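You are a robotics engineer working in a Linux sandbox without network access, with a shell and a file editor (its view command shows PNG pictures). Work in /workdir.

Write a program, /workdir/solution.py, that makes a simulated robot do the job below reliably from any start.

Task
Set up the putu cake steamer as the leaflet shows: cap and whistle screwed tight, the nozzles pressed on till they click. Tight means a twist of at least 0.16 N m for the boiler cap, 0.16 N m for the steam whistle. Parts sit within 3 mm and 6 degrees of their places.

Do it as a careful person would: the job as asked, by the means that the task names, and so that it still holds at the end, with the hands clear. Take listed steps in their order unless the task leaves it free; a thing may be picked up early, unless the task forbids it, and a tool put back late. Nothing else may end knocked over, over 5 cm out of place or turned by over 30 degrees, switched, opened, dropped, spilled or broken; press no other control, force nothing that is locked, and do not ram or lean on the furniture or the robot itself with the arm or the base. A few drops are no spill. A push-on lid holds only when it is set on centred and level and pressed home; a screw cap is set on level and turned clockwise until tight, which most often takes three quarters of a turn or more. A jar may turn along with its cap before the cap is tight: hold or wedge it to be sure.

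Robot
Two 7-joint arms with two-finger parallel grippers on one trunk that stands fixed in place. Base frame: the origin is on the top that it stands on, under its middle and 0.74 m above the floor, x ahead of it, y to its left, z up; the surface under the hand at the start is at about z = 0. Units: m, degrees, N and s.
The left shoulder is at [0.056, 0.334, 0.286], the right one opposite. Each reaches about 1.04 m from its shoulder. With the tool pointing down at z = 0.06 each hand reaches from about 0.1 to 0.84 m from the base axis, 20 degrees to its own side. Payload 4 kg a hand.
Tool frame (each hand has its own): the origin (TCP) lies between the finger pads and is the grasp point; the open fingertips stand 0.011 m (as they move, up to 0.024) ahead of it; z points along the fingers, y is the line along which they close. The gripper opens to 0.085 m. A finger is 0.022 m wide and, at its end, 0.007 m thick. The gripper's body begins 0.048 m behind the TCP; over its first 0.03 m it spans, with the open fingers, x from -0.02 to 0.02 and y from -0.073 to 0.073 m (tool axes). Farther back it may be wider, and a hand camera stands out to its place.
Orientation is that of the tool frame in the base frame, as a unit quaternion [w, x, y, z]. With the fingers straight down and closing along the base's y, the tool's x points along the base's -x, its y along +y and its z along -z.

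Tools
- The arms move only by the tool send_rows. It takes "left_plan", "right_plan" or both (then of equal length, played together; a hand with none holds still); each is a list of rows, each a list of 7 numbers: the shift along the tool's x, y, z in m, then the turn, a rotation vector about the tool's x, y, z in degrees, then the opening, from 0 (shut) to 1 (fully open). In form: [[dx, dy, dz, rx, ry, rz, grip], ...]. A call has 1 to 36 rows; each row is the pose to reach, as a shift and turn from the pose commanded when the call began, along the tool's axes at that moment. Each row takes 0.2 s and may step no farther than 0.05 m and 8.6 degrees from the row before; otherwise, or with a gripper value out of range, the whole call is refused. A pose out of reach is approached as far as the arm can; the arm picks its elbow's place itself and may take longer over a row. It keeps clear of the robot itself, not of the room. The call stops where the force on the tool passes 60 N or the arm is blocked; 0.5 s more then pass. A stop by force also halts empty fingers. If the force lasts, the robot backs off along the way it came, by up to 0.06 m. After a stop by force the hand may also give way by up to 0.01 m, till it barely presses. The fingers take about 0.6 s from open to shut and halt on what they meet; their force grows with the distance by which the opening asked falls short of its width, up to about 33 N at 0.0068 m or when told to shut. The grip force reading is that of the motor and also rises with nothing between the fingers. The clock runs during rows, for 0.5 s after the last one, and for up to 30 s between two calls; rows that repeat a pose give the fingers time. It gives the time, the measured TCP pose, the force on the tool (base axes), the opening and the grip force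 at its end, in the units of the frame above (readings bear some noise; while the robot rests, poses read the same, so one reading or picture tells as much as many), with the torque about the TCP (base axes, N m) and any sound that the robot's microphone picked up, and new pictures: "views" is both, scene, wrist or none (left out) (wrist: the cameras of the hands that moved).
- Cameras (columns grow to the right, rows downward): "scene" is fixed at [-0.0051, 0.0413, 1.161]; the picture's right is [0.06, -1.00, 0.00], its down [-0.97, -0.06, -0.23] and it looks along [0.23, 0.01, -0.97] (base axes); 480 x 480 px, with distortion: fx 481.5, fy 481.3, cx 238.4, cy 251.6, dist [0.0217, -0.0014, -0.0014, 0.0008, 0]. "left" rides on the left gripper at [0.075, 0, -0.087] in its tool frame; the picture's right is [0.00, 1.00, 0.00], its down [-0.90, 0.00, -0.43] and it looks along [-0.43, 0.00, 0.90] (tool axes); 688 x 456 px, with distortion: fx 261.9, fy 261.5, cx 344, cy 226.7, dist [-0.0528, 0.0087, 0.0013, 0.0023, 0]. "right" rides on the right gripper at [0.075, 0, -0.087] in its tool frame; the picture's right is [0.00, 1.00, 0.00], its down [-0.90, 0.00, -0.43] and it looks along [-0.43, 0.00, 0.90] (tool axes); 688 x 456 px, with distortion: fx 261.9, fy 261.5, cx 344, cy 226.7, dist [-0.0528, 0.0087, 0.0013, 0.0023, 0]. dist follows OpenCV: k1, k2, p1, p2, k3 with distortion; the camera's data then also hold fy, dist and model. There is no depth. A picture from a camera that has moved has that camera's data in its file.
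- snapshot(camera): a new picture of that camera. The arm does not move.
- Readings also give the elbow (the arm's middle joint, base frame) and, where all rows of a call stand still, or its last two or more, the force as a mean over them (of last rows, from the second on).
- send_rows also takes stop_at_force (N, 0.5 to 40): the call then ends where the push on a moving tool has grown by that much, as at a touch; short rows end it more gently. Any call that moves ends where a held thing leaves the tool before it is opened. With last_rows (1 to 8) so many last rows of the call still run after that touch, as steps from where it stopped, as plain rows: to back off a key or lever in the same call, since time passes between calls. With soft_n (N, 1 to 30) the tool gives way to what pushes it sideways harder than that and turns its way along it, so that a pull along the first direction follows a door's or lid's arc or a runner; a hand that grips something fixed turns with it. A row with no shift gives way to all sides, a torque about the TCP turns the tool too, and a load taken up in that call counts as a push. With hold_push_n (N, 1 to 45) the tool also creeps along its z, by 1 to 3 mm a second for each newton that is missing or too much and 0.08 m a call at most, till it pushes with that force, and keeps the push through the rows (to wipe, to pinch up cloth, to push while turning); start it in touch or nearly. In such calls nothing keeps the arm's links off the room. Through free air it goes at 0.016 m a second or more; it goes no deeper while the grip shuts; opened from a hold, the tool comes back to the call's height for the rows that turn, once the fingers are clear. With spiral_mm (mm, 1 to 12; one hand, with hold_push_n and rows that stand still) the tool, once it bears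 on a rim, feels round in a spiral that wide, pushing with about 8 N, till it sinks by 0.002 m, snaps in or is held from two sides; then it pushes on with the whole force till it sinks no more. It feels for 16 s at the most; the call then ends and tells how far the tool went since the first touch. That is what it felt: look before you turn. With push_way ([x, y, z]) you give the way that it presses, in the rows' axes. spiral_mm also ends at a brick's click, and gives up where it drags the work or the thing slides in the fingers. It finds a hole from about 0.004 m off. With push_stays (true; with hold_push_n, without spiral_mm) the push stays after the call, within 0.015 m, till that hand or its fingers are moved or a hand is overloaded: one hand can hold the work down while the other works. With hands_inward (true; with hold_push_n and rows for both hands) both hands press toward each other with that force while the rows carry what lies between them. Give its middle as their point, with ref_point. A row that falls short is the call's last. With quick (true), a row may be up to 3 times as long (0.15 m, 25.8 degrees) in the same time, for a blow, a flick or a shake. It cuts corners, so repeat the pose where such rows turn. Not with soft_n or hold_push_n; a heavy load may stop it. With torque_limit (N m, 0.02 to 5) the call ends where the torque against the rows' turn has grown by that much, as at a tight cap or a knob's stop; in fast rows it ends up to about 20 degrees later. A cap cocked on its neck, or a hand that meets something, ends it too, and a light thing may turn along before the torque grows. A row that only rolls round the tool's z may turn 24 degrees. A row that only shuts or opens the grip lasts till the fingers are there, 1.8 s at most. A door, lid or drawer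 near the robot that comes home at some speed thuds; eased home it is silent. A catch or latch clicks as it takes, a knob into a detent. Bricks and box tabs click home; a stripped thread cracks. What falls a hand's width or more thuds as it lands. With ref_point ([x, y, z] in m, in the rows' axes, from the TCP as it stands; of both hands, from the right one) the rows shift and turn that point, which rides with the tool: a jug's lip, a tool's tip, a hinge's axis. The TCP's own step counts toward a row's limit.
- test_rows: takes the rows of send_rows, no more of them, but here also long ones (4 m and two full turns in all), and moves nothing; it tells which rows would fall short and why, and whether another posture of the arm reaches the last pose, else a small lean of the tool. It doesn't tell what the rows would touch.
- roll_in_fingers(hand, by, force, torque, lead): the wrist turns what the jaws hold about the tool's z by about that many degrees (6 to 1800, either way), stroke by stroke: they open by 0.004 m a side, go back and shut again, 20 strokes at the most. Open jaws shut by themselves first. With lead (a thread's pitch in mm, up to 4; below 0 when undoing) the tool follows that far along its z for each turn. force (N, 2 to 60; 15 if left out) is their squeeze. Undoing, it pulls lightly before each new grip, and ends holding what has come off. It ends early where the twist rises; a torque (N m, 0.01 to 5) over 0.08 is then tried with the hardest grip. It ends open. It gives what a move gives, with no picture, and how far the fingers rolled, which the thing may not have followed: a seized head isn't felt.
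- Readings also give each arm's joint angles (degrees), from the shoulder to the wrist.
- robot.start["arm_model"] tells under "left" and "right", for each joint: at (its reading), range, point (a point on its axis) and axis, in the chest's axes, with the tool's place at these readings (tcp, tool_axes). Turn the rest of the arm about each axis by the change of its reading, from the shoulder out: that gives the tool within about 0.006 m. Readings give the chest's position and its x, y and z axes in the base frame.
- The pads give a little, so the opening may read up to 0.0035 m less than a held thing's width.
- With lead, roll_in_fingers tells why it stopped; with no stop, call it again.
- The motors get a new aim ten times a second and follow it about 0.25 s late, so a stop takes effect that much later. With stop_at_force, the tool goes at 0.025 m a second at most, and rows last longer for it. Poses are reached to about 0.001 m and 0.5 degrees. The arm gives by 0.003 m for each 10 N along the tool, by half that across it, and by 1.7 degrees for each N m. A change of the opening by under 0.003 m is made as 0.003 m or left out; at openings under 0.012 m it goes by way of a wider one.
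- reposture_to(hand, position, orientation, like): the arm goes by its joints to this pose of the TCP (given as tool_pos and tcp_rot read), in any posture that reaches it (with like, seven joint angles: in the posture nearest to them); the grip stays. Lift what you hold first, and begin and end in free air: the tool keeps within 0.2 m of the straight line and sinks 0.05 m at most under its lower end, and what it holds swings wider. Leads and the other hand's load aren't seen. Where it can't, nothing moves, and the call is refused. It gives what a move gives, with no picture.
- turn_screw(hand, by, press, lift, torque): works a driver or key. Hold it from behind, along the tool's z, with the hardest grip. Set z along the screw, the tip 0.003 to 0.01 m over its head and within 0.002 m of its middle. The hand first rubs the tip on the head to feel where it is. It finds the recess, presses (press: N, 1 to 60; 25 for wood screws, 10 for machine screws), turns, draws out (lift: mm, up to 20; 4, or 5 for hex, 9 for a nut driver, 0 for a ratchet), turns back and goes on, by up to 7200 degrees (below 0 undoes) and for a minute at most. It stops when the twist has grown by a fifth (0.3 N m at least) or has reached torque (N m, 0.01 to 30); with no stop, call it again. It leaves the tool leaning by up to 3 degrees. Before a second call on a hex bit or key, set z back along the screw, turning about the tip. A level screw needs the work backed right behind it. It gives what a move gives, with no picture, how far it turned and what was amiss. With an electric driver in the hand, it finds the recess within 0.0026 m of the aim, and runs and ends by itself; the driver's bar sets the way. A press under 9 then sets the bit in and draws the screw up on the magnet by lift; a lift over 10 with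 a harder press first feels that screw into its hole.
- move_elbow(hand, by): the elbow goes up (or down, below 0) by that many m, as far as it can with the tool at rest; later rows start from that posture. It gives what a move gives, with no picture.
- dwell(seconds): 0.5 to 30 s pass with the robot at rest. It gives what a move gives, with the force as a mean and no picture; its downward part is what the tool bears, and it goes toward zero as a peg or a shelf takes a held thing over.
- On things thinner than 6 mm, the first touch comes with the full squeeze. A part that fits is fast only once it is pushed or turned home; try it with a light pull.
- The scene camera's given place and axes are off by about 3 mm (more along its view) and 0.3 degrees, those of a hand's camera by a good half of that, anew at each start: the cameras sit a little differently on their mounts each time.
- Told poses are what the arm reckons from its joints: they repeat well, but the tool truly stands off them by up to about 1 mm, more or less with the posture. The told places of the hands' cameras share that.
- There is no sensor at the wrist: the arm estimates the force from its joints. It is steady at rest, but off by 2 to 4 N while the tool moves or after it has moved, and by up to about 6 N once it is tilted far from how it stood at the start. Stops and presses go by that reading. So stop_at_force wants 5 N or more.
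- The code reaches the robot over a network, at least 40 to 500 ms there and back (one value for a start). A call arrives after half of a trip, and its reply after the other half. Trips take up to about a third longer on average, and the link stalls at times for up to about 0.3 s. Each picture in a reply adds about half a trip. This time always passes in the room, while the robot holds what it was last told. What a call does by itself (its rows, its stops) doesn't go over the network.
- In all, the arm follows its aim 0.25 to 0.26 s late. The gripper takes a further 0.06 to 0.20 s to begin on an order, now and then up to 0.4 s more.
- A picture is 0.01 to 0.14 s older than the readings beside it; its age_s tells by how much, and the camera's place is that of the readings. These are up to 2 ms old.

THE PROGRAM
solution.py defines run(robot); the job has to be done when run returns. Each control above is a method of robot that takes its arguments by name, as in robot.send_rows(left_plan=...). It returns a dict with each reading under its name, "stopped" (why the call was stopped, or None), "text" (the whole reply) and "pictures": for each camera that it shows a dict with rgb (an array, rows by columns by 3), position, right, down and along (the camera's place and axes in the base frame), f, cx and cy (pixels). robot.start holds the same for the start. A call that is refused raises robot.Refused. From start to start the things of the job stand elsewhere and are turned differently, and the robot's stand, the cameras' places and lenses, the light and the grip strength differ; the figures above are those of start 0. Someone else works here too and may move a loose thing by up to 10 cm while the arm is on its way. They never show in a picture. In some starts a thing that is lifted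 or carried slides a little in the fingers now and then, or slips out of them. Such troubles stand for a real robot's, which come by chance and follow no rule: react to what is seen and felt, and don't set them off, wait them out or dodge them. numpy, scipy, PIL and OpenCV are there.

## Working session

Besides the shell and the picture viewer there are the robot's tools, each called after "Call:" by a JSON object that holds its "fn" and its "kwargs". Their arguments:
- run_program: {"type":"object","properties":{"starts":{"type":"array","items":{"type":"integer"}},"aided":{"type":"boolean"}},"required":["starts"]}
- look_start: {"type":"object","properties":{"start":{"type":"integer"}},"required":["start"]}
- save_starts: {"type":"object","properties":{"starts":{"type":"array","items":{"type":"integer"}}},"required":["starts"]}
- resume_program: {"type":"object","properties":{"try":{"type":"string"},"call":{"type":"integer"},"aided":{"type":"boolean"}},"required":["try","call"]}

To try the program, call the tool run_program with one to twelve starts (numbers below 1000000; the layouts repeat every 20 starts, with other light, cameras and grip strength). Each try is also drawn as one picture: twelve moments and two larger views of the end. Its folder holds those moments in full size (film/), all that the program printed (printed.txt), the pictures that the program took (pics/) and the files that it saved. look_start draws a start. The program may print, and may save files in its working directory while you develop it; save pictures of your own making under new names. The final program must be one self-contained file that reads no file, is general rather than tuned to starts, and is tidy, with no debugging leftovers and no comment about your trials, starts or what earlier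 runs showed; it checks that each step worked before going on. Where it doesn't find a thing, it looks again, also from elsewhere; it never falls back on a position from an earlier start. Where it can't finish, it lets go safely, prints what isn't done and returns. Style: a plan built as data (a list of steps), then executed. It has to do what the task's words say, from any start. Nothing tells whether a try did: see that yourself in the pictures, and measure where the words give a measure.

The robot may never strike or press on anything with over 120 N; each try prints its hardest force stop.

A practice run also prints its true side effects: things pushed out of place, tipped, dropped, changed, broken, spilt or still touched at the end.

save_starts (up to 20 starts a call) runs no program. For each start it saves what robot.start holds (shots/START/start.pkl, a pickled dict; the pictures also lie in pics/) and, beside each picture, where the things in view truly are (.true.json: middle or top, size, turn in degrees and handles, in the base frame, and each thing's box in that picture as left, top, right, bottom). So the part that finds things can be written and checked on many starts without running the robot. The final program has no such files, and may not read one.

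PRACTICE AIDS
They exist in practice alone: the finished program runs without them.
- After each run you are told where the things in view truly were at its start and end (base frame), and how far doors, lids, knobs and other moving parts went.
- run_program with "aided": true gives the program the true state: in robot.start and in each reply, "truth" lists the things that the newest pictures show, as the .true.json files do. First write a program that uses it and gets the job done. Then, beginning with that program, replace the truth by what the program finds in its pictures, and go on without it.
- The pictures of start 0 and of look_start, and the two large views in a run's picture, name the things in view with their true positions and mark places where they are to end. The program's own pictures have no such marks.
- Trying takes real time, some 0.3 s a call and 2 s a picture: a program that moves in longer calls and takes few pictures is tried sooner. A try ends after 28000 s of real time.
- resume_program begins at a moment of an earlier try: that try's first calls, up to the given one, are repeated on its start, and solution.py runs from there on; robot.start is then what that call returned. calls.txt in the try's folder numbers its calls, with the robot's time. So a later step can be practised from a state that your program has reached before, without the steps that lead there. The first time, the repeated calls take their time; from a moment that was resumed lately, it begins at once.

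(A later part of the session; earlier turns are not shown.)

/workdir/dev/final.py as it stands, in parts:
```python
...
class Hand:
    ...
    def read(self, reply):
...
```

```bash
cd /workdir/runs; grep -v "examine" 035_start55/log.txt | awk '/DONE steam nozzle on the stub 4/,/DONE green tube on the stub 1/' | grep -v "repo\| look \|boiler \[" | cut -c1-190 | head -110
```

```text
 536.0 #174 DONE steam nozzle on the stub 4
 536.0 #174 way right cost 2.4 yaw 180 lean -14 [0.2689, -0.2309, 0.0308]  sieve disc o=[269.6, -231.0, 4.1] a=[-0.007, 0.011, 1.0]  cpu 0.8
 538.4 #175     send r  [0.2158, -0.3288, 0.3882] F [1.1, -0.9, 0.6] g 0.0476 q [-1, -22, 0, 108, 0, 94, -33] 
 545.2 #178 way right cost 1.5 yaw 180 lean -14 [0.2677, -0.2307, 0.0309]  sieve disc o=[268.4, -230.7, 4.0] a=[-0.0, 0.0, 1.0]  cpu 0.9
 547.8 #179     send r  [0.2684, -0.2303, 0.126] F [1.4, -1.5, 2.1] g 0.0476 q [21, 17, 2, 129, -7, 47, -13] 
 552.7 #180     send r {'stop_at_force': 8} [0.2678, -0.2309, 0.0312] F [0.3, -0.4, 1.3] g 0.0476 q [19, 33, 0, 134, -10, 26, -10] 
 554.5 #181     send r  [0.2676, -0.231, 0.0312] F [0.7, -0.5, 1.2] g 0.03 q [19, 33, 0, 134, -10, 26, -10] 
 557.8 #183     send r  [0.2681, -0.2307, 0.1258] F [0.0, 0.8, 0.1] g 0.03 q [21, 17, 2, 129, -7, 47, -14] 
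 557.8 #183 took sieve disc o=[7.2, -0.0, 26.2] a=[-0.238, -0.0, -0.971]
 557.8 #183 way right cost 1.2 yaw -150 lean -14 [0.2972, 0.0779, 0.164]    cpu 0.0
 562.6 #186 aim offset [-0.0475, 0.0058, 0.0]  
 562.6 #186 way right cost 0.3 yaw -150 lean -14 [0.2966, 0.0778, 0.1641]    cpu 0.0
 564.4 #187     send r  [0.2973, 0.0774, 0.2294] F [-0.6, 0.8, -1.0] g 0.03 q [55, 35, -1, 74, -6, 84, -25] 
 565.7 #188     send r  [0.2965, 0.0772, 0.1842] F [-0.3, 2.2, 0.4] g 0.03 q [55, 37, -1, 79, -6, 77, -24] 
 569.0 #189     send r {'stop_at_force': 6} [0.2965, 0.0774, 0.1634] F [1.9, 0.0, 5.5] g 0.03 q [55, 38, -1, 80, -6, 74, -24] 
 570.6 #190     send r  [0.2965, 0.0773, 0.1633] F [2.4, 0.9, 1.0] g 0.0476 q [55, 38, -1, 80, -6, 74, -24] 
 572.3 #191     send r  [0.2965, 0.0779, 0.2563] F [0.7, 1.1, -0.1] g 0.048 q [55, 34, -1, 71, -6, 88, -25] 
 572.3 #192 check ok [0.5414, 0.6066, -0.0993] 4.1 
 572.3 #192 DONE sieve disc on the stub 1
 572.3 #192 way left cost 6.2 yaw -135 lean -28 [0.1288, -0.2692, 0.027]  sieve disc o=[125.8, -272.2, -0.2] a=[-0.01, 0.004, 1.0]  cpu 0.4
 574.3 #193     send l  [0.2157, 0.3286, 0.3887] F [-0.5, -0.1, 0.0] g 0.048 q [0, -22, 0, 108, 0, 94, -108] 
 582.9 #197 way left cost 5.1 yaw -135 lean -28 [0.1278, -0.2692, 0.0274]  sieve disc o=[124.7, -272.2, -0.0] a=[-0.0, -0.0, 1.0]  cpu 0.4
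 585.0 #198     send l  [0.1275, -0.2697, 0.1217] F [2.6, -1.1, 0.5] g 0.048 q [47, 51, -44, 86, 14, 38, -129] 
 589.9 #199     send l {'stop_at_force': 8} [0.1275, -0.2692, 0.0275] F [0.0, -1.6, 1.2] g 0.048 q [49, 59, -39, 89, 16, 27, -127] 
 591.7 #200     send l  [0.1276, -0.2692, 0.0277] F [-0.1, -1.7, 1.1] g 0.0296 q [49, 59, -39, 89, 16, 27, -127] 
 595.0 #202     send l  [0.128, -0.269, 0.1224] F [1.9, -0.4, 0.4] g 0.0296 q [47, 51, -43, 86, 13, 38, -128] 
 595.0 #202 took sieve disc o=[9.3, 0.0, 26.4] a=[-0.469, 0.0, -0.883]
 595.0 #202 way left cost 1.3 yaw -105 lean -28 [0.2985, 0.0206, 0.1646]    cpu 0.0
 600.3 #205 aim offset [0.0928, -0.2146, 0.0]  
 600.3 #205 way left cost 0.4 yaw -105 lean -28 [0.2983, 0.0205, 0.1644]    cpu 0.0
 602.0 #206     send l  [0.2976, 0.0205, 0.2303] F [1.3, -0.9, 1.0] g 0.0296 q [31, 10, 0, 118, -37, 49, -82] 
 603.3 #207     send l  [0.2984, 0.0206, 0.1834] F [-0.2, -0.1, 0.2] g 0.0296 q [30, 16, -1, 122, -42, 41, -75] 
 606.8 #208     send l {'stop_at_force': 6} [0.2985, 0.02, 0.164] F [1.8, 0.4, 1.9] g 0.0296 q [30, 18, -2, 124, -45, 38, -71] {'stopped': "13 (left hand): touch; the commanded pose now lies
 607.9 #209     send l  [0.2985, 0.0201, 0.1639] F [1.8, 0.2, 1.3] g 0.0476 q [30, 18, -2, 124, -45, 38, -71] 
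 609.6 #210     send l  [0.2985, 0.0208, 0.259] F [1.8, -0.7, 0.5] g 0.0476 q [32, 8, 1, 115, -34, 54, -87] 
 609.6 #211 check ok [0.2681, -0.0031, -0.088] 2.8 
 609.6 #211 DONE sieve disc on the stub 2
 609.6 #211 way right cost 6.2 yaw -105 lean 35 [0.2196, -0.3909, 0.0308]  sieve disc o=[221.3, -384.3, 3.9] a=[-0.003, 0.009, 1.0]  cpu 0.4
 623.1 #215 way right cost 4.6 yaw -105 lean 35 [0.2191, -0.3912, 0.031]  sieve disc o=[220.9, -384.6, 4.0] a=[-0.0, -0.0, 1.0]  cpu 0.4
 625.3 #216     send r  [0.2186, -0.3914, 0.1256] F [1.4, 1.8, 1.0] g 0.0476 q [-108, 37, -61, 138, 4, 42, 118] 
 630.2 #217     send r {'stop_at_force': 8} [0.219, -0.3908, 0.0314] F [0.0, 0.3, 3.5] g 0.0476 q [-94, 52, -41, 141, 17, 22, 115] 
 631.5 #218     send r  [0.219, -0.3909, 0.0314] F [0.0, 0.2, 3.8] g 0.0304 q [-94, 52, -41, 141, 17, 22, 115] 
 634.8 #220     send r  [0.2189, -0.3908, 0.1262] F [-1.1, 0.3, 1.4] g 0.0304 q [-108, 38, -62, 138, 5, 42, 117] 
 634.8 #220 took sieve disc o=[-10.4, 0.0, 26.2] a=[0.574, 0.0, -0.819]
 634.8 #220 way right cost 2.1 yaw -60 lean 35 [0.3008, -0.0514, 0.1641]    cpu 0.0
 641.9 #223 aim offset [-0.0348, -0.488, 0.0]  
 641.9 #223 way right cost 0.8 yaw -60 lean 35 [0.3012, -0.0509, 0.1645]    cpu 0.0
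 643.9 #224     send r  [0.3008, -0.0511, 0.2294] F [0.0, 1.0, 1.3] g 0.0291 q [5, 17, -20, 115, -35, 58, 117] 
 645.2 #225     send r  [0.301, -0.0514, 0.1845] F [-0.5, 1.0, 1.0] g 0.0291 q [5, 22, -20, 119, -36, 50, 122] 
 648.7 #226     send r {'stop_at_force': 6} [0.3006, -0.0508, 0.1639] F [-1.5, 1.3, 1.9] g 0.0291 q [6, 25, -19, 120, -38, 47, 125] {'stopped': "13 (right hand): touch; the commanded pose no
 649.8 #227     send r  [0.3006, -0.0508, 0.1638] F [-1.1, 1.2, 1.2] g 0.0472 q [6, 25, -19, 120, -38, 47, 125] 
 651.5 #228     send r  [0.301, -0.0512, 0.2592] F [0.0, 1.5, 1.5] g 0.0472 q [5, 14, -19, 112, -34, 63, 114] 
 651.5 #229 check ok [-0.1911, -0.333, -0.0873] 1.3 
 651.5 #229 DONE sieve disc on the stub 3
 653.4 #230     send r  [0.3009, -0.0512, 0.2588] F [0.1, 1.2, 1.3] g 0.0853 q [5, 14, -19, 112, -34, 63, 114] 
 671.1 #237 confirm True 2 refuted []
 671.1 #237 FIND sieve disc ('sieve disc o=[27.6, -246.5, -0.8] a=[0.0, 0.002, 1.0]', 0, '') cpu 5
 671.1 #237 way right cost 7.4 yaw 60 lean 45 [0.0327, -0.2377, 0.025]  sieve disc o=[27.6, -246.5, -0.8] a=[0.0, 0.002, 1.0]  cpu 0.7
 676.2 #238     send r  [-0.0319, -0.2717, 0.3032] F [1.1, 0.2, 1.2] g 0.0484 q [137, -22, -1, 124, -3, 86, 162] 
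 691.7 #243 way right cost 7.9 yaw 60 lean 45 [0.0334, -0.2374, 0.0259]  sieve disc o=[28.3, -246.3, -0.0] a=[-0.0, -0.0, 1.0]  cpu 0.7
 693.9 #244     send r  [0.0335, -0.2371, 0.1211] F [1.8, -0.2, 0.6] g 0.0484 q [51, 36, -30, 134, 1, 57, 156] 
 698.9 #245     send r {'stop_at_force': 8} [0.0335, -0.2376, 0.0261] F [0.9, -0.3, 1.0] g 0.0484 q [57, 53, -22, 135, 8, 39, 154] 
 700.2 #246     send r  [0.0336, -0.2376, 0.0262] F [0.8, -0.7, 1.0] g 0.0 q [57, 53, -22, 135, 8, 39, 154] 
 701.5 #247     send r  [0.0336, -0.2376, 0.0261] F [0.6, -0.4, 1.0] g 0.0484 q [57, 53, -22, 135, 8, 39, 154] 
 703.2 #248     send r  [0.0331, -0.2381, 0.121] F [-1.0, 0.4, 0.9] g 0.0484 q [51, 36, -30, 134, 1, 57, 156] 
 703.2 #248 FAIL take the fingers missed the sieve disc
 704.6 #249     send r  [0.0331, -0.2378, 0.1209] F [-1.1, 0.4, 0.7] g 0.0853 q [51, 36, -30, 134, 1, 57, 156] 
 723.4 #258 confirm True 4 refuted []
 723.4 #258 FIND sieve disc ('sieve disc o=[-22.6, -253.9, 0.0] a=[0.005, 0.009, 1.0]', 1, '') cpu 4
 723.4 #258 way right cost 4.8 yaw -30 lean -28 [-0.0263, -0.2518, 0.0272]  sieve disc o=[-22.6, -253.9, 0.0] a=[0.005, 0.009, 1.0]  cpu 0.4
 728.5 #259     send r  [-0.0417, -0.1856, 0.2595] F [1.1, 0.4, 1.9] g 0.0484 q [80, -12, -2, 132, -24, 72, 124] 
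 736.4 #261 way right cost 3.4 yaw -30 lean -28 [-0.0255, -0.2522, 0.0274]  sieve disc o=[-21.8, -254.3, 0.0] a=[-0.0, 0.0, 1.0]  cpu 0.4
 738.3 #262     send r  [-0.0253, -0.2519, 0.1223] F [1.1, -0.6, 2.3] g 0.0484 q [140, 19, -4, 138, 5, 52, 1] 
 743.0 #263     send r {'stop_at_force': 8} [-0.0254, -0.2525, 0.0278] F [0.1, -0.8, 1.3] g 0.0484 q [143, 38, -1, 142, 7, 28, -2] 
 744.9 #264     send r  [-0.0254, -0.2525, 0.0278] F [0.4, -1.1, 1.4] g 0.0304 q [143, 38, -1, 142, 7, 28, -2] 
 748.1 #266     send r  [-0.0257, -0.2522, 0.1222] F [-0.4, 0.1, 1.8] g 0.0304 q [140, 19, -5, 138, 5, 51, 1] 
 748.1 #266 took sieve disc o=[9.5, 0.0, 26.5] a=[-0.469, -0.0, -0.883]
 748.1 #266 way right cost 1.6 yaw -60 lean -28 [0.2962, -0.1037, 0.1648]    cpu 0.1
 767.9 #271 aim offset [-0.0355, -0.1306, 0.0]  
 767.9 #271 way right cost 0.4 yaw -60 lean -28 [0.2957, -0.1037, 0.1648]    cpu 0.0
 769.5 #272     send r  [0.2956, -0.1038, 0.2308] F [0.2, 0.0, 0.9] g 0.0304 q [65, 18, 0, 107, 24, 73, 44] 
 770.8 #273     send r  [0.2951, -0.1047, 0.1851] F [-0.6, 0.6, 0.0] g 0.0304 q [65, 22, 0, 111, 25, 66, 40] 
 774.2 #274     send r {'stop_at_force': 6} [0.296, -0.1041, 0.1638] F [2.4, 0.7, 1.2] g 0.0304 q [65, 25, 0, 113, 26, 62, 39] {'stopped': "13 (right hand): touch; the commanded pose now lie
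 775.5 #275     send r  [0.296, -0.1041, 0.1638] F [2.6, 0.5, 0.9] g 0.048 q [65, 25, 0, 113, 26, 62, 39] 
 777.3 #276     send r  [0.2959, -0.1044, 0.2588] F [1.0, -1.0, 0.4] g 0.048 q [63, 16, -2, 104, 24, 78, 46] 
 777.3 #277 check ok [-0.0921, -0.0852, 0.1666] 1.4 
 777.3 #277 DONE sieve disc on the stub 4
 777.3 #277 way right cost 1.9 yaw -120 lean 0 [0.4317, -0.2387, 0.0674]  green tube o=[432.4, -238.6, 4.3] a=[-0.013, -0.003, 1.0]  cpu 1.2
 780.1 #278     send r  [0.296, -0.1043, 0.2586] F [0.9, -0.9, 0.5] g 0.06 q [63, 16, -2, 104, 24, 78, 46] 
 784.0 #281 way right cost 1.1 yaw -120 lean 0 [0.4309, -0.2393, 0.0671]  green tube o=[430.9, -239.3, 4.0] a=[-0.0, 0.0, 1.0]  cpu 1.2
 786.8 #282     send r  [0.4307, -0.2392, 0.1627] F [1.2, 0.2, 2.7] g 0.06 q [31, 21, 23, 112, -11, 50, 58] 
 791.5 #283     send r {'stop_at_force': 8} [0.4309, -0.2394, 0.0666] F [0.4, 0.0, 0.7] g 0.06 q [26, 32, 17, 118, -17, 33, 63] 
 793.2 #284     send r  [0.4309, -0.2393, 0.0667] F [0.4, 0.0, 0.9] g 0.0404 q [26, 32, 17, 118, -17, 33, 63] 
 796.5 #286     send r  [0.4312, -0.2388, 0.163] F [0.8, 0.8, -1.1] g 0.0404 q [31, 21, 23, 112, -11, 50, 58] 
 796.5 #286 took green tube o=[-0.1, -0.0, 62.7] a=[0.001, -0.0, -1.0]
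 796.5 #286 way right cost 0.9 yaw -60 lean 0 [0.2977, 0.0789, 0.1997]    cpu 0.0
 802.3 #289 aim offset [0.1284, -0.0302, 0.0]  
 802.3 #289 way right cost 0.2 yaw -60 lean 0 [0.2981, 0.0785, 0.1997]    cpu 0.0
 804.1 #290     send r  [0.2986, 0.0786, 0.2663] F [0.1, 0.6, -0.2] g 0.0404 q [58, 24, -2, 83, 1, 72, 60] 
 805.4 #291     send r  [0.2982, 0.0789, 0.2199] F [1.5, -0.1, 1.8] g 0.0404 q [58, 26, -2, 88, 1, 65, 60] 
 808.7 #292     send r {'stop_at_force': 6} [0.2986, 0.0786, 0.1988] F [0.4, -0.4, 5.7] g 0.0404 q [58, 28, -3, 91, 1, 61, 60] 
 810.0 #293     send r  [0.2984, 0.0787, 0.1967] F [1.5, 0.4, 2.1] g 0.0584 q [58, 28, -3, 91, 1, 61, 60] 
 811.8 #294     send r  [0.2985, 0.078, 0.292] F [0.2, 0.6, 1.8] g 0.0584 q [59, 23, -1, 80, 0, 77, 60] 
 811.8 #295 check ok [0.0298, 0.1173, -0.4048] 0.5 
 811.8 #295 DONE green tube on the stub 1
```

```bash
cd /workdir/dev && cat mk.sh && ./mk.sh final && cmp final.py ../solution.py; wc -l ../solution.py; python3 -c "import ast;ast.parse(open('/workdir/solution.py').read());print('ok')"; grep -n "open(\|imwrite\|truth\|pickle" ../solution.py; grep -n "print(" ../solution.py
```

```text
#!/bin/bash
cd /workdir/dev
cat m1_geo.py m2_view.py m3_shapes.py m4_arm.py m5_room.py m6_hand.py m7_job.py > final.py
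if [ "$1" = final ]; then cp final.py ../solution.py; else cat final.py dbg.py $@ > ../solution.py; fi
python -m py_compile ../solution.py && wc -l final.py
2139 final.py
2139 ../solution.py
ok
2091:                print(f"{drop}; looking for it")
2098:                print(f"{trouble}; trying again")
2136:        print(f"Giving up: {trouble}.")
2139:    print("Not done: " + "; ".join(map(str, left)) if left else "The steamer is set up.")
```

```bash
cd /workdir && sed -n 1,520p solution.py
```

```text
"""Sets up the putu cake steamer in the order of its leaflet.

The job is a list of steps (PLAN). Every part is a solid of revolution: it is found in the hand
cameras' pictures, fitted by its edges, taken, watched in the fingers, put in its place by feel and
then checked. All lengths are in metres and all angles in degrees unless named otherwise.
"""
import heapq
from contextlib import contextmanager, suppress
from dataclasses import dataclass, replace
from itertools import islice, product

import cv2
import numpy as np
from scipy import ndimage, spatial
from scipy.spatial.transform import Rotation

HANDS = ("left", "right")
UP = np.array([0.0, 0.0, 1.0])
FINGERS_DOWN = np.diag([-1.0, 1.0, -1.0])


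class StepFailed(Exception):
    """An action did not have the result that it should have."""


class Hopeless(StepFailed):
    """Trying again would not help."""


class Dropped(StepFailed):
    """A part has left the fingers."""

    def __init__(self, hand, thing):
        super().__init__(f"the {thing.kind.name} slipped out of the fingers")
        self.hand, self.thing = hand, thing


# ---------------------------------------------------------------- geometry

def unit(v):
    return v / np.maximum(np.linalg.norm(v, axis=-1, keepdims=True), 1e-12)


def turn(axis, degrees):
    return Rotation.from_rotvec(np.asarray(axis, float) * degrees, degrees=True).as_matrix()


def turn_between(a, b):
    """The shortest turn that takes direction a to direction b."""
    normal = np.cross(a, b)
    if np.linalg.norm(normal) < 1e-9:
        normal = square_to(a)[0]
    return turn(unit(normal), angle_between(a, b))


def angle_between(a, b):
    return float(np.degrees(np.arccos(np.clip(np.dot(unit(a), unit(b)), -1, 1))))


def square_to(axis):
    """Two unit vectors square to the axis and to each other."""
    first = unit(np.cross(axis, [1.0, 0, 0] if abs(axis[0]) < 0.8 else [0, 1.0, 0]))
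    return first, np.cross(axis, first)


def tool_frame(yaw, lean=0.0):
    """The tool's axes, fingers down; a positive lean lifts the side that carries the camera."""
    angles = np.stack(np.broadcast_arrays(yaw, lean), -1)
    return Rotation.from_euler("ZY", angles, degrees=True).as_matrix() @ FINGERS_DOWN


def yaw_of(frame):
    return float(np.degrees(np.arctan2(-frame[0, 1], frame[1, 1])))


def from_quaternion(q):
    return Rotation.from_quat([*q[1:], q[0]]).as_matrix()


def to_quaternion(frame):
    x, y, z, w = Rotation.from_matrix(frame).as_quat()
    return [float(w), float(x), float(y), float(z)]


def wrap(radians):
    return (radians + np.pi) % (2 * np.pi) - np.pi


# ---------------------------------------------------------------- pictures and edge fitting

FULL_GAP, GRIP_PLAY = 0.085, 0.018
CAMERA_IN_TOOL = np.array([0.075, 0.0, -0.087])
CAMERA_AXES_IN_TOOL = np.array([[0, 1, 0], [-0.9027, 0, -0.4303], [-0.4303, 0, 0.9027]])


def fingertip(gap):
    """How far the fingertips stand ahead of the TCP at this opening."""
    link = 0.05715
    return 0.024 - link * (0.9954 - np.sqrt(1 - (gap / 2 / link - 0.096) ** 2))


def box_corners(xs, ys, zs):
    return [(x, y, z) for x in xs for y in ys for z in zs]


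class View:
    """One picture of a hand's camera, with the pose and the opening of that hand."""

    def __init__(self, picture, gap, mount):
        self.rgb = picture["rgb"].astype(np.float32)
        self.lens = [picture["f"], picture["fy"], picture["cx"] - 0.5, picture["cy"] - 0.5, *picture["dist"]]
        told = np.array([picture[k] for k in ("right", "down", "along")])
        self.tool = Rotation.from_matrix(told.T @ CAMERA_AXES_IN_TOOL).as_matrix()
        self.tcp = np.array(picture["position"]) - self.tool @ CAMERA_IN_TOOL
        self.gap = gap
        smooth = cv2.GaussianBlur(self.rgb, (0, 0), 0.7)
        level = cv2.GaussianBlur(self.rgb.mean(2), (0, 0), 2) + 0.15 * np.percentile(self.rgb, 90)
        gx, gy = (cv2.Scharr(smooth, -1, i, 1 - i) / (32 * level[..., None]) for i in (1, 0))
        self.tensor = np.dstack([(gx * gx).sum(2), (gx * gy).sum(2), (gy * gy).sum(2)])
        self.remount(mount)

    def remount(self, mount):
        """Applies the camera's shift and turn on its mount, both in the tool's axes."""
        self.eye = self.tcp + self.tool @ (CAMERA_IN_TOOL + mount[:3])
        self.axes = CAMERA_AXES_IN_TOOL @ (self.tool @ turn(mount[3:], 1)).T
        self.open = np.zeros(self.rgb.shape[:2], np.float32)
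        self.open[3:-3, 3:-3] = 1
        for corners in self.gripper_blocks():
            hull = cv2.convexHull(self.project(self.tcp + np.array(corners) @ self.tool.T).astype(np.float32))
            cv2.fillConvexPoly(self.open, np.round(hull).astype(np.int32), 0)
        self.open = cv2.erode(self.open, np.ones((5, 5)))

    def gripper_blocks(self):
        half, tip = self.gap / 2, fingertip(self.gap)
        yield box_corners((-0.02, 0.02), (-0.07, 0.07), (-0.052, -0.075))
        for s in (-1, 1):
            joint = box_corners((-0.0195, 0.0195), (s * (half + 0.002), s * (half + 0.02)), [tip - 0.046])
            yield box_corners((-0.011, 0.011), (s * half, s * (half + 0.007)), (tip, tip - 0.038))
            yield box_corners((-0.008, 0.008), (s * half, s * (half + 0.015)), (tip - 0.004, tip - 0.046))
            yield joint + box_corners((-0.0195, 0.0195), (s * 0.006, s * 0.06), [-0.078])
            yield box_corners((-0.014, 0.014), (s * (half + 0.005), s * (half + 0.036)), (tip - 0.04, -0.078))

    def project(self, points):
        f, fy, cx, cy, k1, k2, p1, p2, k3 = self.lens
        local = (points - self.eye) @ self.axes.T
        depth = np.maximum(local[..., 2], 0.4 * np.hypot(local[..., 0], local[..., 1]) + 1e-6)
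        x, y = local[..., 0] / depth, local[..., 1] / depth
        r2 = x * x + y * y
        gain = 1 + r2 * (k1 + r2 * (k2 + r2 * k3))
        return np.stack([cx + f * (x * gain + 2 * p1 * x * y + p2 * (r2 + 2 * x * x)),
                         cy + fy * (y * gain + p1 * (r2 + 2 * y * y) + 2 * p2 * x * y)], -1)

    @staticmethod
    def sample(image, pixels, how=cv2.INTER_LINEAR):
        flat = pixels.reshape(-1, 2).astype(np.float32)
        rows = np.resize(flat, (len(flat) // 1024 + 1, 1024, 2))
        values = cv2.remap(image, rows, None, how).reshape(-1, *image.shape[2:])
        return values[:len(flat)].reshape(pixels.shape[:-1] + image.shape[2:])

    def sees(self, points):
        return self.sample(self.open, self.project(points)) > 0.99

    def colours(self, points):
        return self.sample(self.rgb, self.project(points))

    def normals(self, points, tangents):
        along = unit(self.project(points + 1e-4 * tangents) - self.project(points))
        return np.stack([-along[..., 1], along[..., 0]], -1)

    def contrast(self, pixels, normals, how=cv2.INTER_LINEAR):
        """The picture's gradient along the normals, less the gradient square to them."""
        xx, xy, yy = np.moveaxis(self.sample(self.tensor, pixels, how), -1, 0)
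        nx, ny = normals[..., 0], normals[..., 1]
        across = np.maximum(xx * nx * nx + 2 * xy * nx * ny + yy * ny * ny, 0)
        return np.sqrt(across) - np.sqrt(np.maximum(xx + yy - across, 0))

    def evidence(self, pixels, normals):
        """From 0 to 1: how clearly an edge with this normal runs through each pixel."""
        contrast = np.maximum(self.contrast(pixels, normals), 0) ** 2
        return contrast / (contrast + 0.04 ** 2)

    def grain(self):
        """The direction of the edge at each pixel, as a vector at twice its angle; short where it is faint."""
        xx, xy, yy = np.moveaxis(self.tensor, -1, 0)
        return np.dstack([xx - yy, 2 * xy]) * (self.open / (xx + yy + 0.05 ** 2))[..., None]

    def trace(self, pixels, normals, reach):
        """The distance along each normal to the likeliest edge within reach, and its weight."""
        steps = np.arange(-reach - 0.5, reach + 0.6, 0.5)
        profile = self.contrast(pixels[:, None] + normals[:, None] * steps[:, None], normals[:, None],
                                cv2.INTER_CUBIC)
        before, here, after = profile[:, :-2], profile[:, 1:-1], profile[:, 2:]
        peaks = np.where((here >= before) & (here > after) & (here > 0.02), here, 0)
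        best = np.argmax(np.sqrt(peaks) * np.exp(-(steps[1:-1] / reach) ** 2), 1)
        a, b, c, peak = (v[np.arange(len(best)), best] for v in (before, here, after, peaks))
        offset = steps[1:-1][best] + 0.25 * (a - c) / np.minimum(a - 2 * b + c, -1e-9)
        return np.where(peak > 0, offset, 0), peak ** 2 / (peak ** 2 + 0.04 ** 2)


class Outline:
    """A shape given by straight edges that are always in sight."""

    def __init__(self, segments, spacing):
        runs = [np.linspace(a, b, int(np.linalg.norm(b - a) / spacing) + 2) for a, b in segments]
        self.points = np.vstack(runs)
        self.tangents = np.vstack([np.tile(unit(run[-1] - run[0]), (len(run), 1)) for run in runs])

    def edges(self, _eye):
        return self.points, self.tangents


def visible_edges(view, shape, origin, frame, hidden=None):
    """The shape's edge points and tangents that the view shows, in the shape's own axes."""
    points, tangents = shape.edges((view.eye - origin) @ frame)
    if hidden is not False:
        placed = origin + points @ frame.T
        shown = view.sees(placed)
        if hidden:
            shown &= ~hidden(view, placed)
        points, tangents = points[shown], tangents[shown]
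    return points, tangents


@dataclass
class Fit:
    values: np.ndarray
    support: float
    count: int


def fit_edges(views, bodies, spread, start=None, reaches=(3, 2, 1.5, 1.5), hidden=None):
    """Fits the values that place some shapes to the edges in the views.

    bodies(values, view) lists (shape, origin, frame); spread tells how far each value is expected
    to be from zero. hidden(view, points) marks points that something else covers; if it is False,
    not even the gripper does. The result's support is the share of the edges that were found.
    """
    spread = np.asarray(spread, float)
    values = np.zeros(len(spread)) if start is None else np.array(start, float)
    support, count = 0.0, 0
    for reach in reaches:
        misses, weights, slopes = [], [], []
        for view in views:
            nudged = [bodies(values + step, view) for step in np.diag(spread * 1e-3)]
            for i, (shape, origin, frame) in enumerate(bodies(values, view)):
                points, tangents = visible_edges(view, shape, origin, frame, hidden)
                if len(points) == 0:
                    continue
                placed = origin + points @ frame.T
                pixels, normals = view.project(placed), view.normals(placed, tangents @ frame.T)
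                miss, weight = view.trace(pixels, normals, reach)
                moved = view.project(np.array([n[i][1] + points @ n[i][2].T for n in nudged]))
                slopes.append(((moved - pixels) * normals).sum(2).T * 1e3)
                misses.append(miss)
                weights.append(weight)
        if not misses:
            return Fit(values, 0.0, 0)
        miss, weight, slope = np.concatenate(misses), np.concatenate(weights), np.vstack(slopes)
        step = np.zeros(len(spread))
        for width in (reach / 1.5, reach / 2.5, reach / 3):
            trust = weight / (1 + ((miss - slope @ step) / width) ** 2) ** 2
            step = np.linalg.solve(slope.T @ (slope * trust[:, None]) + np.eye(len(spread)),
                                   slope.T @ (miss * trust) - values / spread)
        values = values + step * spread
        support, count = float(np.mean(weight * np.exp(-((miss - slope @ step) / 0.9) ** 2))), len(miss)
    return Fit(values, support, count)


def best_shift(views, bodies, shifts, hidden=None):
    """The shift of the shapes that lays most of their edges on edges in the views, and that share."""
    total, count = np.zeros(len(shifts)), 0
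    for view in views:
        for shape, origin, frame in bodies(view):
            points, tangents = visible_edges(view, shape, origin, frame, hidden)
            if len(points):
                placed = origin + points @ frame.T
                normals = view.normals(placed, tangents @ frame.T)
                total += view.evidence(view.project(placed + shifts[:, None]), normals).sum(1)
                count += len(points)
    return shifts[total.argmax()], total.max() / max(count, 1)


def grid(step, *half_sizes):
    axes = [np.arange(-round(h / step), round(h / step) + 1) * step for h in half_sizes]
    return np.stack(np.meshgrid(*axes, indexing="ij"), -1).reshape(-1, len(axes))


# Straight edges of one half of the open gripper, in mm in the tool frame.
GRIPPER_EDGES = np.array([
    [[9.3, -42.5, 10.68], [-3.4, -42.5, 10.64]], [[-10.65, -42.5, -0.91], [-10.65, -42.5, -28.62]],
    [[10.84, -49.15, 5.88], [11.83, -48.6, -24.06]], [[11.08, -43.85, 5.95], [11.0, -43.96, -24.1]],
    [[10.98, -49.69, -26.58], [11.41, -46.01, -26.75]], [[6.48, -56.21, -2.74], [7.01, -55.87, -21.39]],
    [[17.15, -28.92, -49.58], [16.93, -17.36, -62.96]], [[11.87, -73.65, -42.38], [11.71, -71.75, -59.01]],
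    [[10.2, -14.35, -48.36], [10.25, -9.15, -48.39]], [[10.26, -6.21, -48.83], [10.07, -1.01, -50.12]]]) / 1000
GRIPPER = Outline(np.vstack([GRIPPER_EDGES, GRIPPER_EDGES * [1, -1, 1]]), 0.0015)


def find_mount(views):
    """How a hand's camera sits on its mount, from pictures that show the hand's open fingers."""
    def gripper(mount, view):
        back = turn(mount[3:], 1).T
        origin = CAMERA_IN_TOOL - back @ (CAMERA_IN_TOOL + mount[:3])
        return [(GRIPPER, view.tcp + view.tool @ origin, view.tool @ back)]

    shifts, votes = grid(0.0007, 0.0063, 0.0063, 0.0063), []
    for view in views:
        view.remount(np.zeros(6))
        shift, _ = best_shift([view], lambda v: gripper(np.zeros(6), v), shifts @ view.tool.T, False)
        votes.append(-shift @ view.tool)
    start = np.r_[np.median(votes, 0), 0, 0, 0]
    mount = fit_edges(views, gripper, [0.002] * 3 + [0.12] * 3, start, (4, 3, 2, 1.5), False).values
    for view in views:
        view.remount(mount)
    return mount

# ---------------------------------------------------------------- the things of the job

class Solid:
    """A solid of revolution about its z axis, given by its profile of (radius, height) in mm."""

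    def __init__(self, profile, bore=0.0, marks=(), faint=()):
        self.profile, self.bore = np.array(profile) / 1000, bore / 1000
        self.height, self.radius = self.profile[-1, 1], self.profile[:, 0].max()
        rings = [r for r in profile if r not in faint] + list(marks)
        self.rings = np.array(rings + ([(bore, 0), (bore, profile[-1][1])] if bore else [])) / 1000
        self.drums = []
        for (r0, z0), (r1, z1) in zip(self.profile, self.profile[1:]):
            if z1 > z0 and self.drums and self.drums[-1][0] == max(r0, r1):
                self.drums[-1][2] = z1
            elif z1 > z0:
                self.drums.append([max(r0, r1), z0, z1])

    def radius_at(self, z):
        heights = self.profile[:, 1] + 1e-7 * np.arange(len(self.profile))
        return np.interp(z, heights, self.profile[:, 0], left=0, right=0)

    def distance(self, points):
        r, z = np.hypot(points[..., 0], points[..., 1]), points[..., 2]
        return np.min([outside(r - radius, np.maximum(low - z, z - high)) for radius, low, high in self.drums], 0)

    def blocks(self, points, eye):
        """Which points the solid hides from the eye."""
        steps = np.geomspace(0.001, 0.09, 22)[:, None]
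        along = points[:, None] + unit(eye - points)[:, None] * steps
        r, z = np.hypot(along[..., 0], along[..., 1]), along[..., 2]
        solid = np.minimum(self.radius_at(z - 2e-4), self.radius_at(z + 2e-4))
        return ((r < solid - 1e-4) & (r > self.bore * 1.01 - 1e-9)).any(1)

    def edges(self, eye):
        """Points and tangents of the rims and outlines that the eye sees."""
        points, tangents = [], []
        for r, z in self.rings:
            a = np.linspace(0, 2 * np.pi, int(10 + r * 2000), endpoint=False)
            points.append(np.c_[r * np.cos(a), r * np.sin(a), np.full_like(a, z)])
            tangents.append(np.c_[-np.sin(a), np.cos(a), 0 * a])
        for (r0, z0), (r1, z1) in zip(self.profile, self.profile[1:]):
            if r0 == r1 and np.hypot(*eye[:2]) > 1.2 * r0:
                z = np.linspace(z0, z1, int((z1 - z0) / 0.0025) + 3)[1:-1]
                for side in (-1, 1):
                    a = np.arctan2(eye[1], eye[0]) + side * np.arccos(r0 / np.hypot(*eye[:2]))
                    points.append(np.c_[r0 * np.cos(a) + 0 * z, r0 * np.sin(a) + 0 * z, z])
                    tangents.append(np.tile(UP, (len(z), 1)))
        points, tangents = np.vstack(points), np.vstack(tangents)
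        shown = ~self.blocks(points, eye)
        return points[shown], tangents[shown]

    def skin(self, eye):
        """Points spread evenly over the outer faces that are turned to the eye."""
        outline = np.vstack([[self.bore, 0], self.profile, [self.bore, self.height]])
        sides = np.diff(outline, axis=0)
        run = np.r_[0, np.cumsum(np.linalg.norm(sides, axis=1) * (outline[1:, 0] + outline[:-1, 0]) + 1e-9)]
        at, a = (np.arange(400) + 0.5) / 400 * run[-1], np.arange(400) * 2.39996
        r, z = np.interp(at, run, outline[:, 0]), np.interp(at, run, outline[:, 1])
        dr, dz = unit(sides)[np.searchsorted(run, at) - 1].T
        points, normals = np.c_[r * np.cos(a), r * np.sin(a), z], np.c_[dz * np.cos(a), dz * np.sin(a), -dr]
        points = points[(unit(eye - points) * normals).sum(1) > 0.45]
        return points[~self.blocks(points, eye)]


class Box:
    """A box between two corners."""

    def __init__(self, low, high):
        self.middle, self.half = np.add(low, high) / 2, np.subtract(high, low) / 2

    def distance(self, points):
        return outside(*np.moveaxis(np.abs(points - self.middle) - self.half, -1, 0))


def outside(*overshoots):
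    """The signed distance from a shape, given how far a point overshoots each of its square bounds."""
    return np.sqrt(sum(np.maximum(o, 0) ** 2 for o in overshoots)) + np.minimum(np.max(overshoots, 0), 0)


def rectangle(half_x, half_y, z, corner):
    """The straight sides of a level rectangle with rounded corners."""
    x, y = half_x - corner, half_y - corner
    sides = [[(-x, s * half_y, z), (x, s * half_y, z)] for s in (-1, 1)]
    return np.array(sides + [[(s * half_x, -y, z), (s * half_x, y, z)] for s in (-1, 1)])


@dataclass(eq=False)
class Kind:
    """A kind of part: how it looks, how it can come to rest, and where the fingers take it."""
    name: str
    solid: Solid
    hues: tuple         # bounds of its hue (0 is yellow, 90 red); none for bare steel
    rests: tuple        # tilts of its axis in which it is looked for; it is laid out in the first
    perches: tuple      # tilts in which it can be put down for a new grip
    grip: tuple         # height on its axis, and how far the fingertips reach beyond that
    lying_grip: tuple

    @property
    def any_tilt(self):
        """All tilts that can be told apart; a tube looks alike from both ends."""
        return sorted({*self.rests, *np.arange(0, 91 if self.solid is TUBE else 181, 22.5)})


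BRASS = (-12, 24)
TUBE = Solid([(21, 0), (21, 75)], bore=16)
CAP = Kind("boiler cap", Solid([(20, 0), (21.5, 1.5), (21.5, 14.5), (19.5, 16.5)], marks=[(16.7, 0)], faint=[(20, 0)]),
           (40, 110), (0, 180), (0, 90), (0.008, 0.004), (0.008, 0.008))
WHISTLE = Kind("steam whistle", Solid([(14, 0), (14, 17), (7.5, 20), (7.5, 67), (4.5, 70)],
                                      marks=[(7.5, 37.3), (7.5, 40.5)]),
               BRASS, (97, 0), (97, 0), (0.009, 0.005), (0.036, 0.007))
NOZZLE = Kind("steam nozzle", Solid([(13, 0), (13, 15), (23.5, 15), (23.5, 22), (2.7, 22), (2.7, 36)],
                                    faint=[(13, 15), (2.7, 22)]),
              BRASS, (0, 50, 145), (0, 50, 78), (0.0185, 0.0075), (0.0185, 0.007))
DISC = Kind("sieve disc", Solid([(15, 0), (15, 9), (13.8, 10.5), (13, 11)], bore=3.7, faint=[(15, 9), (13, 11)]),
            (), (0, 180), (0, 90), (0.0045, 0.003), (0.0055, 0.006))
GREEN_TUBE = Kind("green tube", TUBE, (-45, -3), (0, 90), (0, 90), (0.055, 0.014), (0.05, 0.009))
YELLOW_TUBE = Kind("yellow tube", TUBE, (0, 27), (0, 90), (0, 90), (0.055, 0.014), (0.05, 0.009))

BOILER_TOP = 0.115
BOILER_BOXES = [Box((-0.128, -0.085, 0), (0.128, 0.085, BOILER_TOP)), Box((-0.12, -0.095, 0), (0.12, 0.095, 0.02))]
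BOILER_RIM = Outline(rectangle(0.127, 0.084, 0.112, 0.008), 0.012)
NECK = Solid([(16, 0), (16, 18.5), (14, 20)], faint=[(16, 0)])
STUD = Solid([(11, 0), (11, 4), (4.8, 4), (4.8, 13.6), (3.9, 14.5)], faint=[(4.8, 4), (4.8, 13.6)])
STUB = Solid([(4.8, 0), (4.8, 10.2), (3.1, 11.7)], faint=[(4.8, 10.2)])
# What stands on the boiler's top, and where in the boiler's own axes.
SOCKETS = {"neck": (NECK, (-0.075, 0.045)), "stud": (STUD, (0.075, 0.045)),
           "stub 1": (STUB, (-0.093, -0.042)), "stub 2": (STUB, (-0.031, -0.042)),
           "stub 3": (STUB, (0.031, -0.042)), "stub 4": (STUB, (0.093, -0.042))}

TRAY_FLOOR, TRAY_HALF = 0.004, np.array([0.135, 0.15])
TRAY_RIM = Outline(np.vstack([rectangle(*TRAY_HALF - inset, 0.013, 0.02) for inset in (0.0005, 0.005)]), 0.02)
TRAY_WALLS = [Box((*(s * TRAY_HALF - 0.007 * (s > 0)), 0), (*(e * TRAY_HALF + 0.007 * (e < 0)), 0.018))
              for s, e in np.array([[(-1, -1), (-1, 1)], [(1, -1), (1, 1)], [(-1, -1), (1, -1)], [(-1, 1), (1, 1)]])]
LEAFLET_SLOPE = turn([0, 1, 0], 26.8)
LEAFLET_BOARD = Box((0, -0.21, 0), (0.15, 0.21, 0.297))
LEAFLET_RIM = Outline(np.array([[(0, -0.21, 0), (0, 0.21, 0)]] + [[(0, y, 0), (0, y, 0.29)] for y in (-0.21, 0.21)]),
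                      0.024)


@dataclass(eq=False)
class Thing:
    """A part with the middle of its base and its axis, in the base frame or in a tool's."""
    kind: Kind
    origin: np.ndarray
    axis: np.ndarray

    @property
    def middle(self):
        return self.origin + self.axis * self.kind.solid.height / 2

    @property
    def tilt(self):
        return angle_between(self.axis, UP)

    @property
    def stands(self):
        return not 25 < self.tilt < 160

    @property
    def rest_tilt(self):
        """The nearest tilt in which it can rest by itself."""
        return min(self.kind.rests + self.kind.perches + (180,), key=lambda rest: abs(rest - self.tilt))

    @property
    def grip(self):
        return self.kind.grip if self.stands else self.kind.lying_grip

    @property
    def body(self):
        return self.kind.solid, self.origin, turn_between(UP, self.axis)

    @property
    def lowest(self):
        r, z = self.kind.solid.profile.T
        return self.origin[2] + np.min(z * self.axis[2] - r * np.hypot(*self.axis[:2]))

    def nudged(self, values):
        """The thing shifted by the first three values and turned about its middle by the others."""
        axis = turn(values[3:], 1) @ self.axis
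        return Thing(self.kind, self.middle + values[:3] - axis * self.kind.solid.height / 2, axis)

    def become(self, other):
        self.origin, self.axis = other.origin, other.axis

    def turned_over(self):
        return Thing(self.kind, self.origin + self.axis * self.kind.solid.height, -self.axis)

    def overlaps(self, other):
        return np.linalg.norm(self.middle - other.middle) < self.kind.solid.radius + other.kind.solid.radius - 0.004

    def outline(self, eye):
        """The points of its edges that the eye sees."""
        solid, origin, frame = self.body
        return origin + solid.edges((eye - origin) @ frame)[0] @ frame.T

    def skin(self, eye):
        solid, origin, frame = self.body
        return origin + solid.skin((eye - origin) @ frame) @ frame.T

    def carried(self, position, frame):
        return Thing(self.kind, position + frame @ self.origin, frame @ self.axis)

    def seen_from(self, position, frame):
        return Thing(self.kind, (self.origin - position) @ frame, self.axis @ frame)
```

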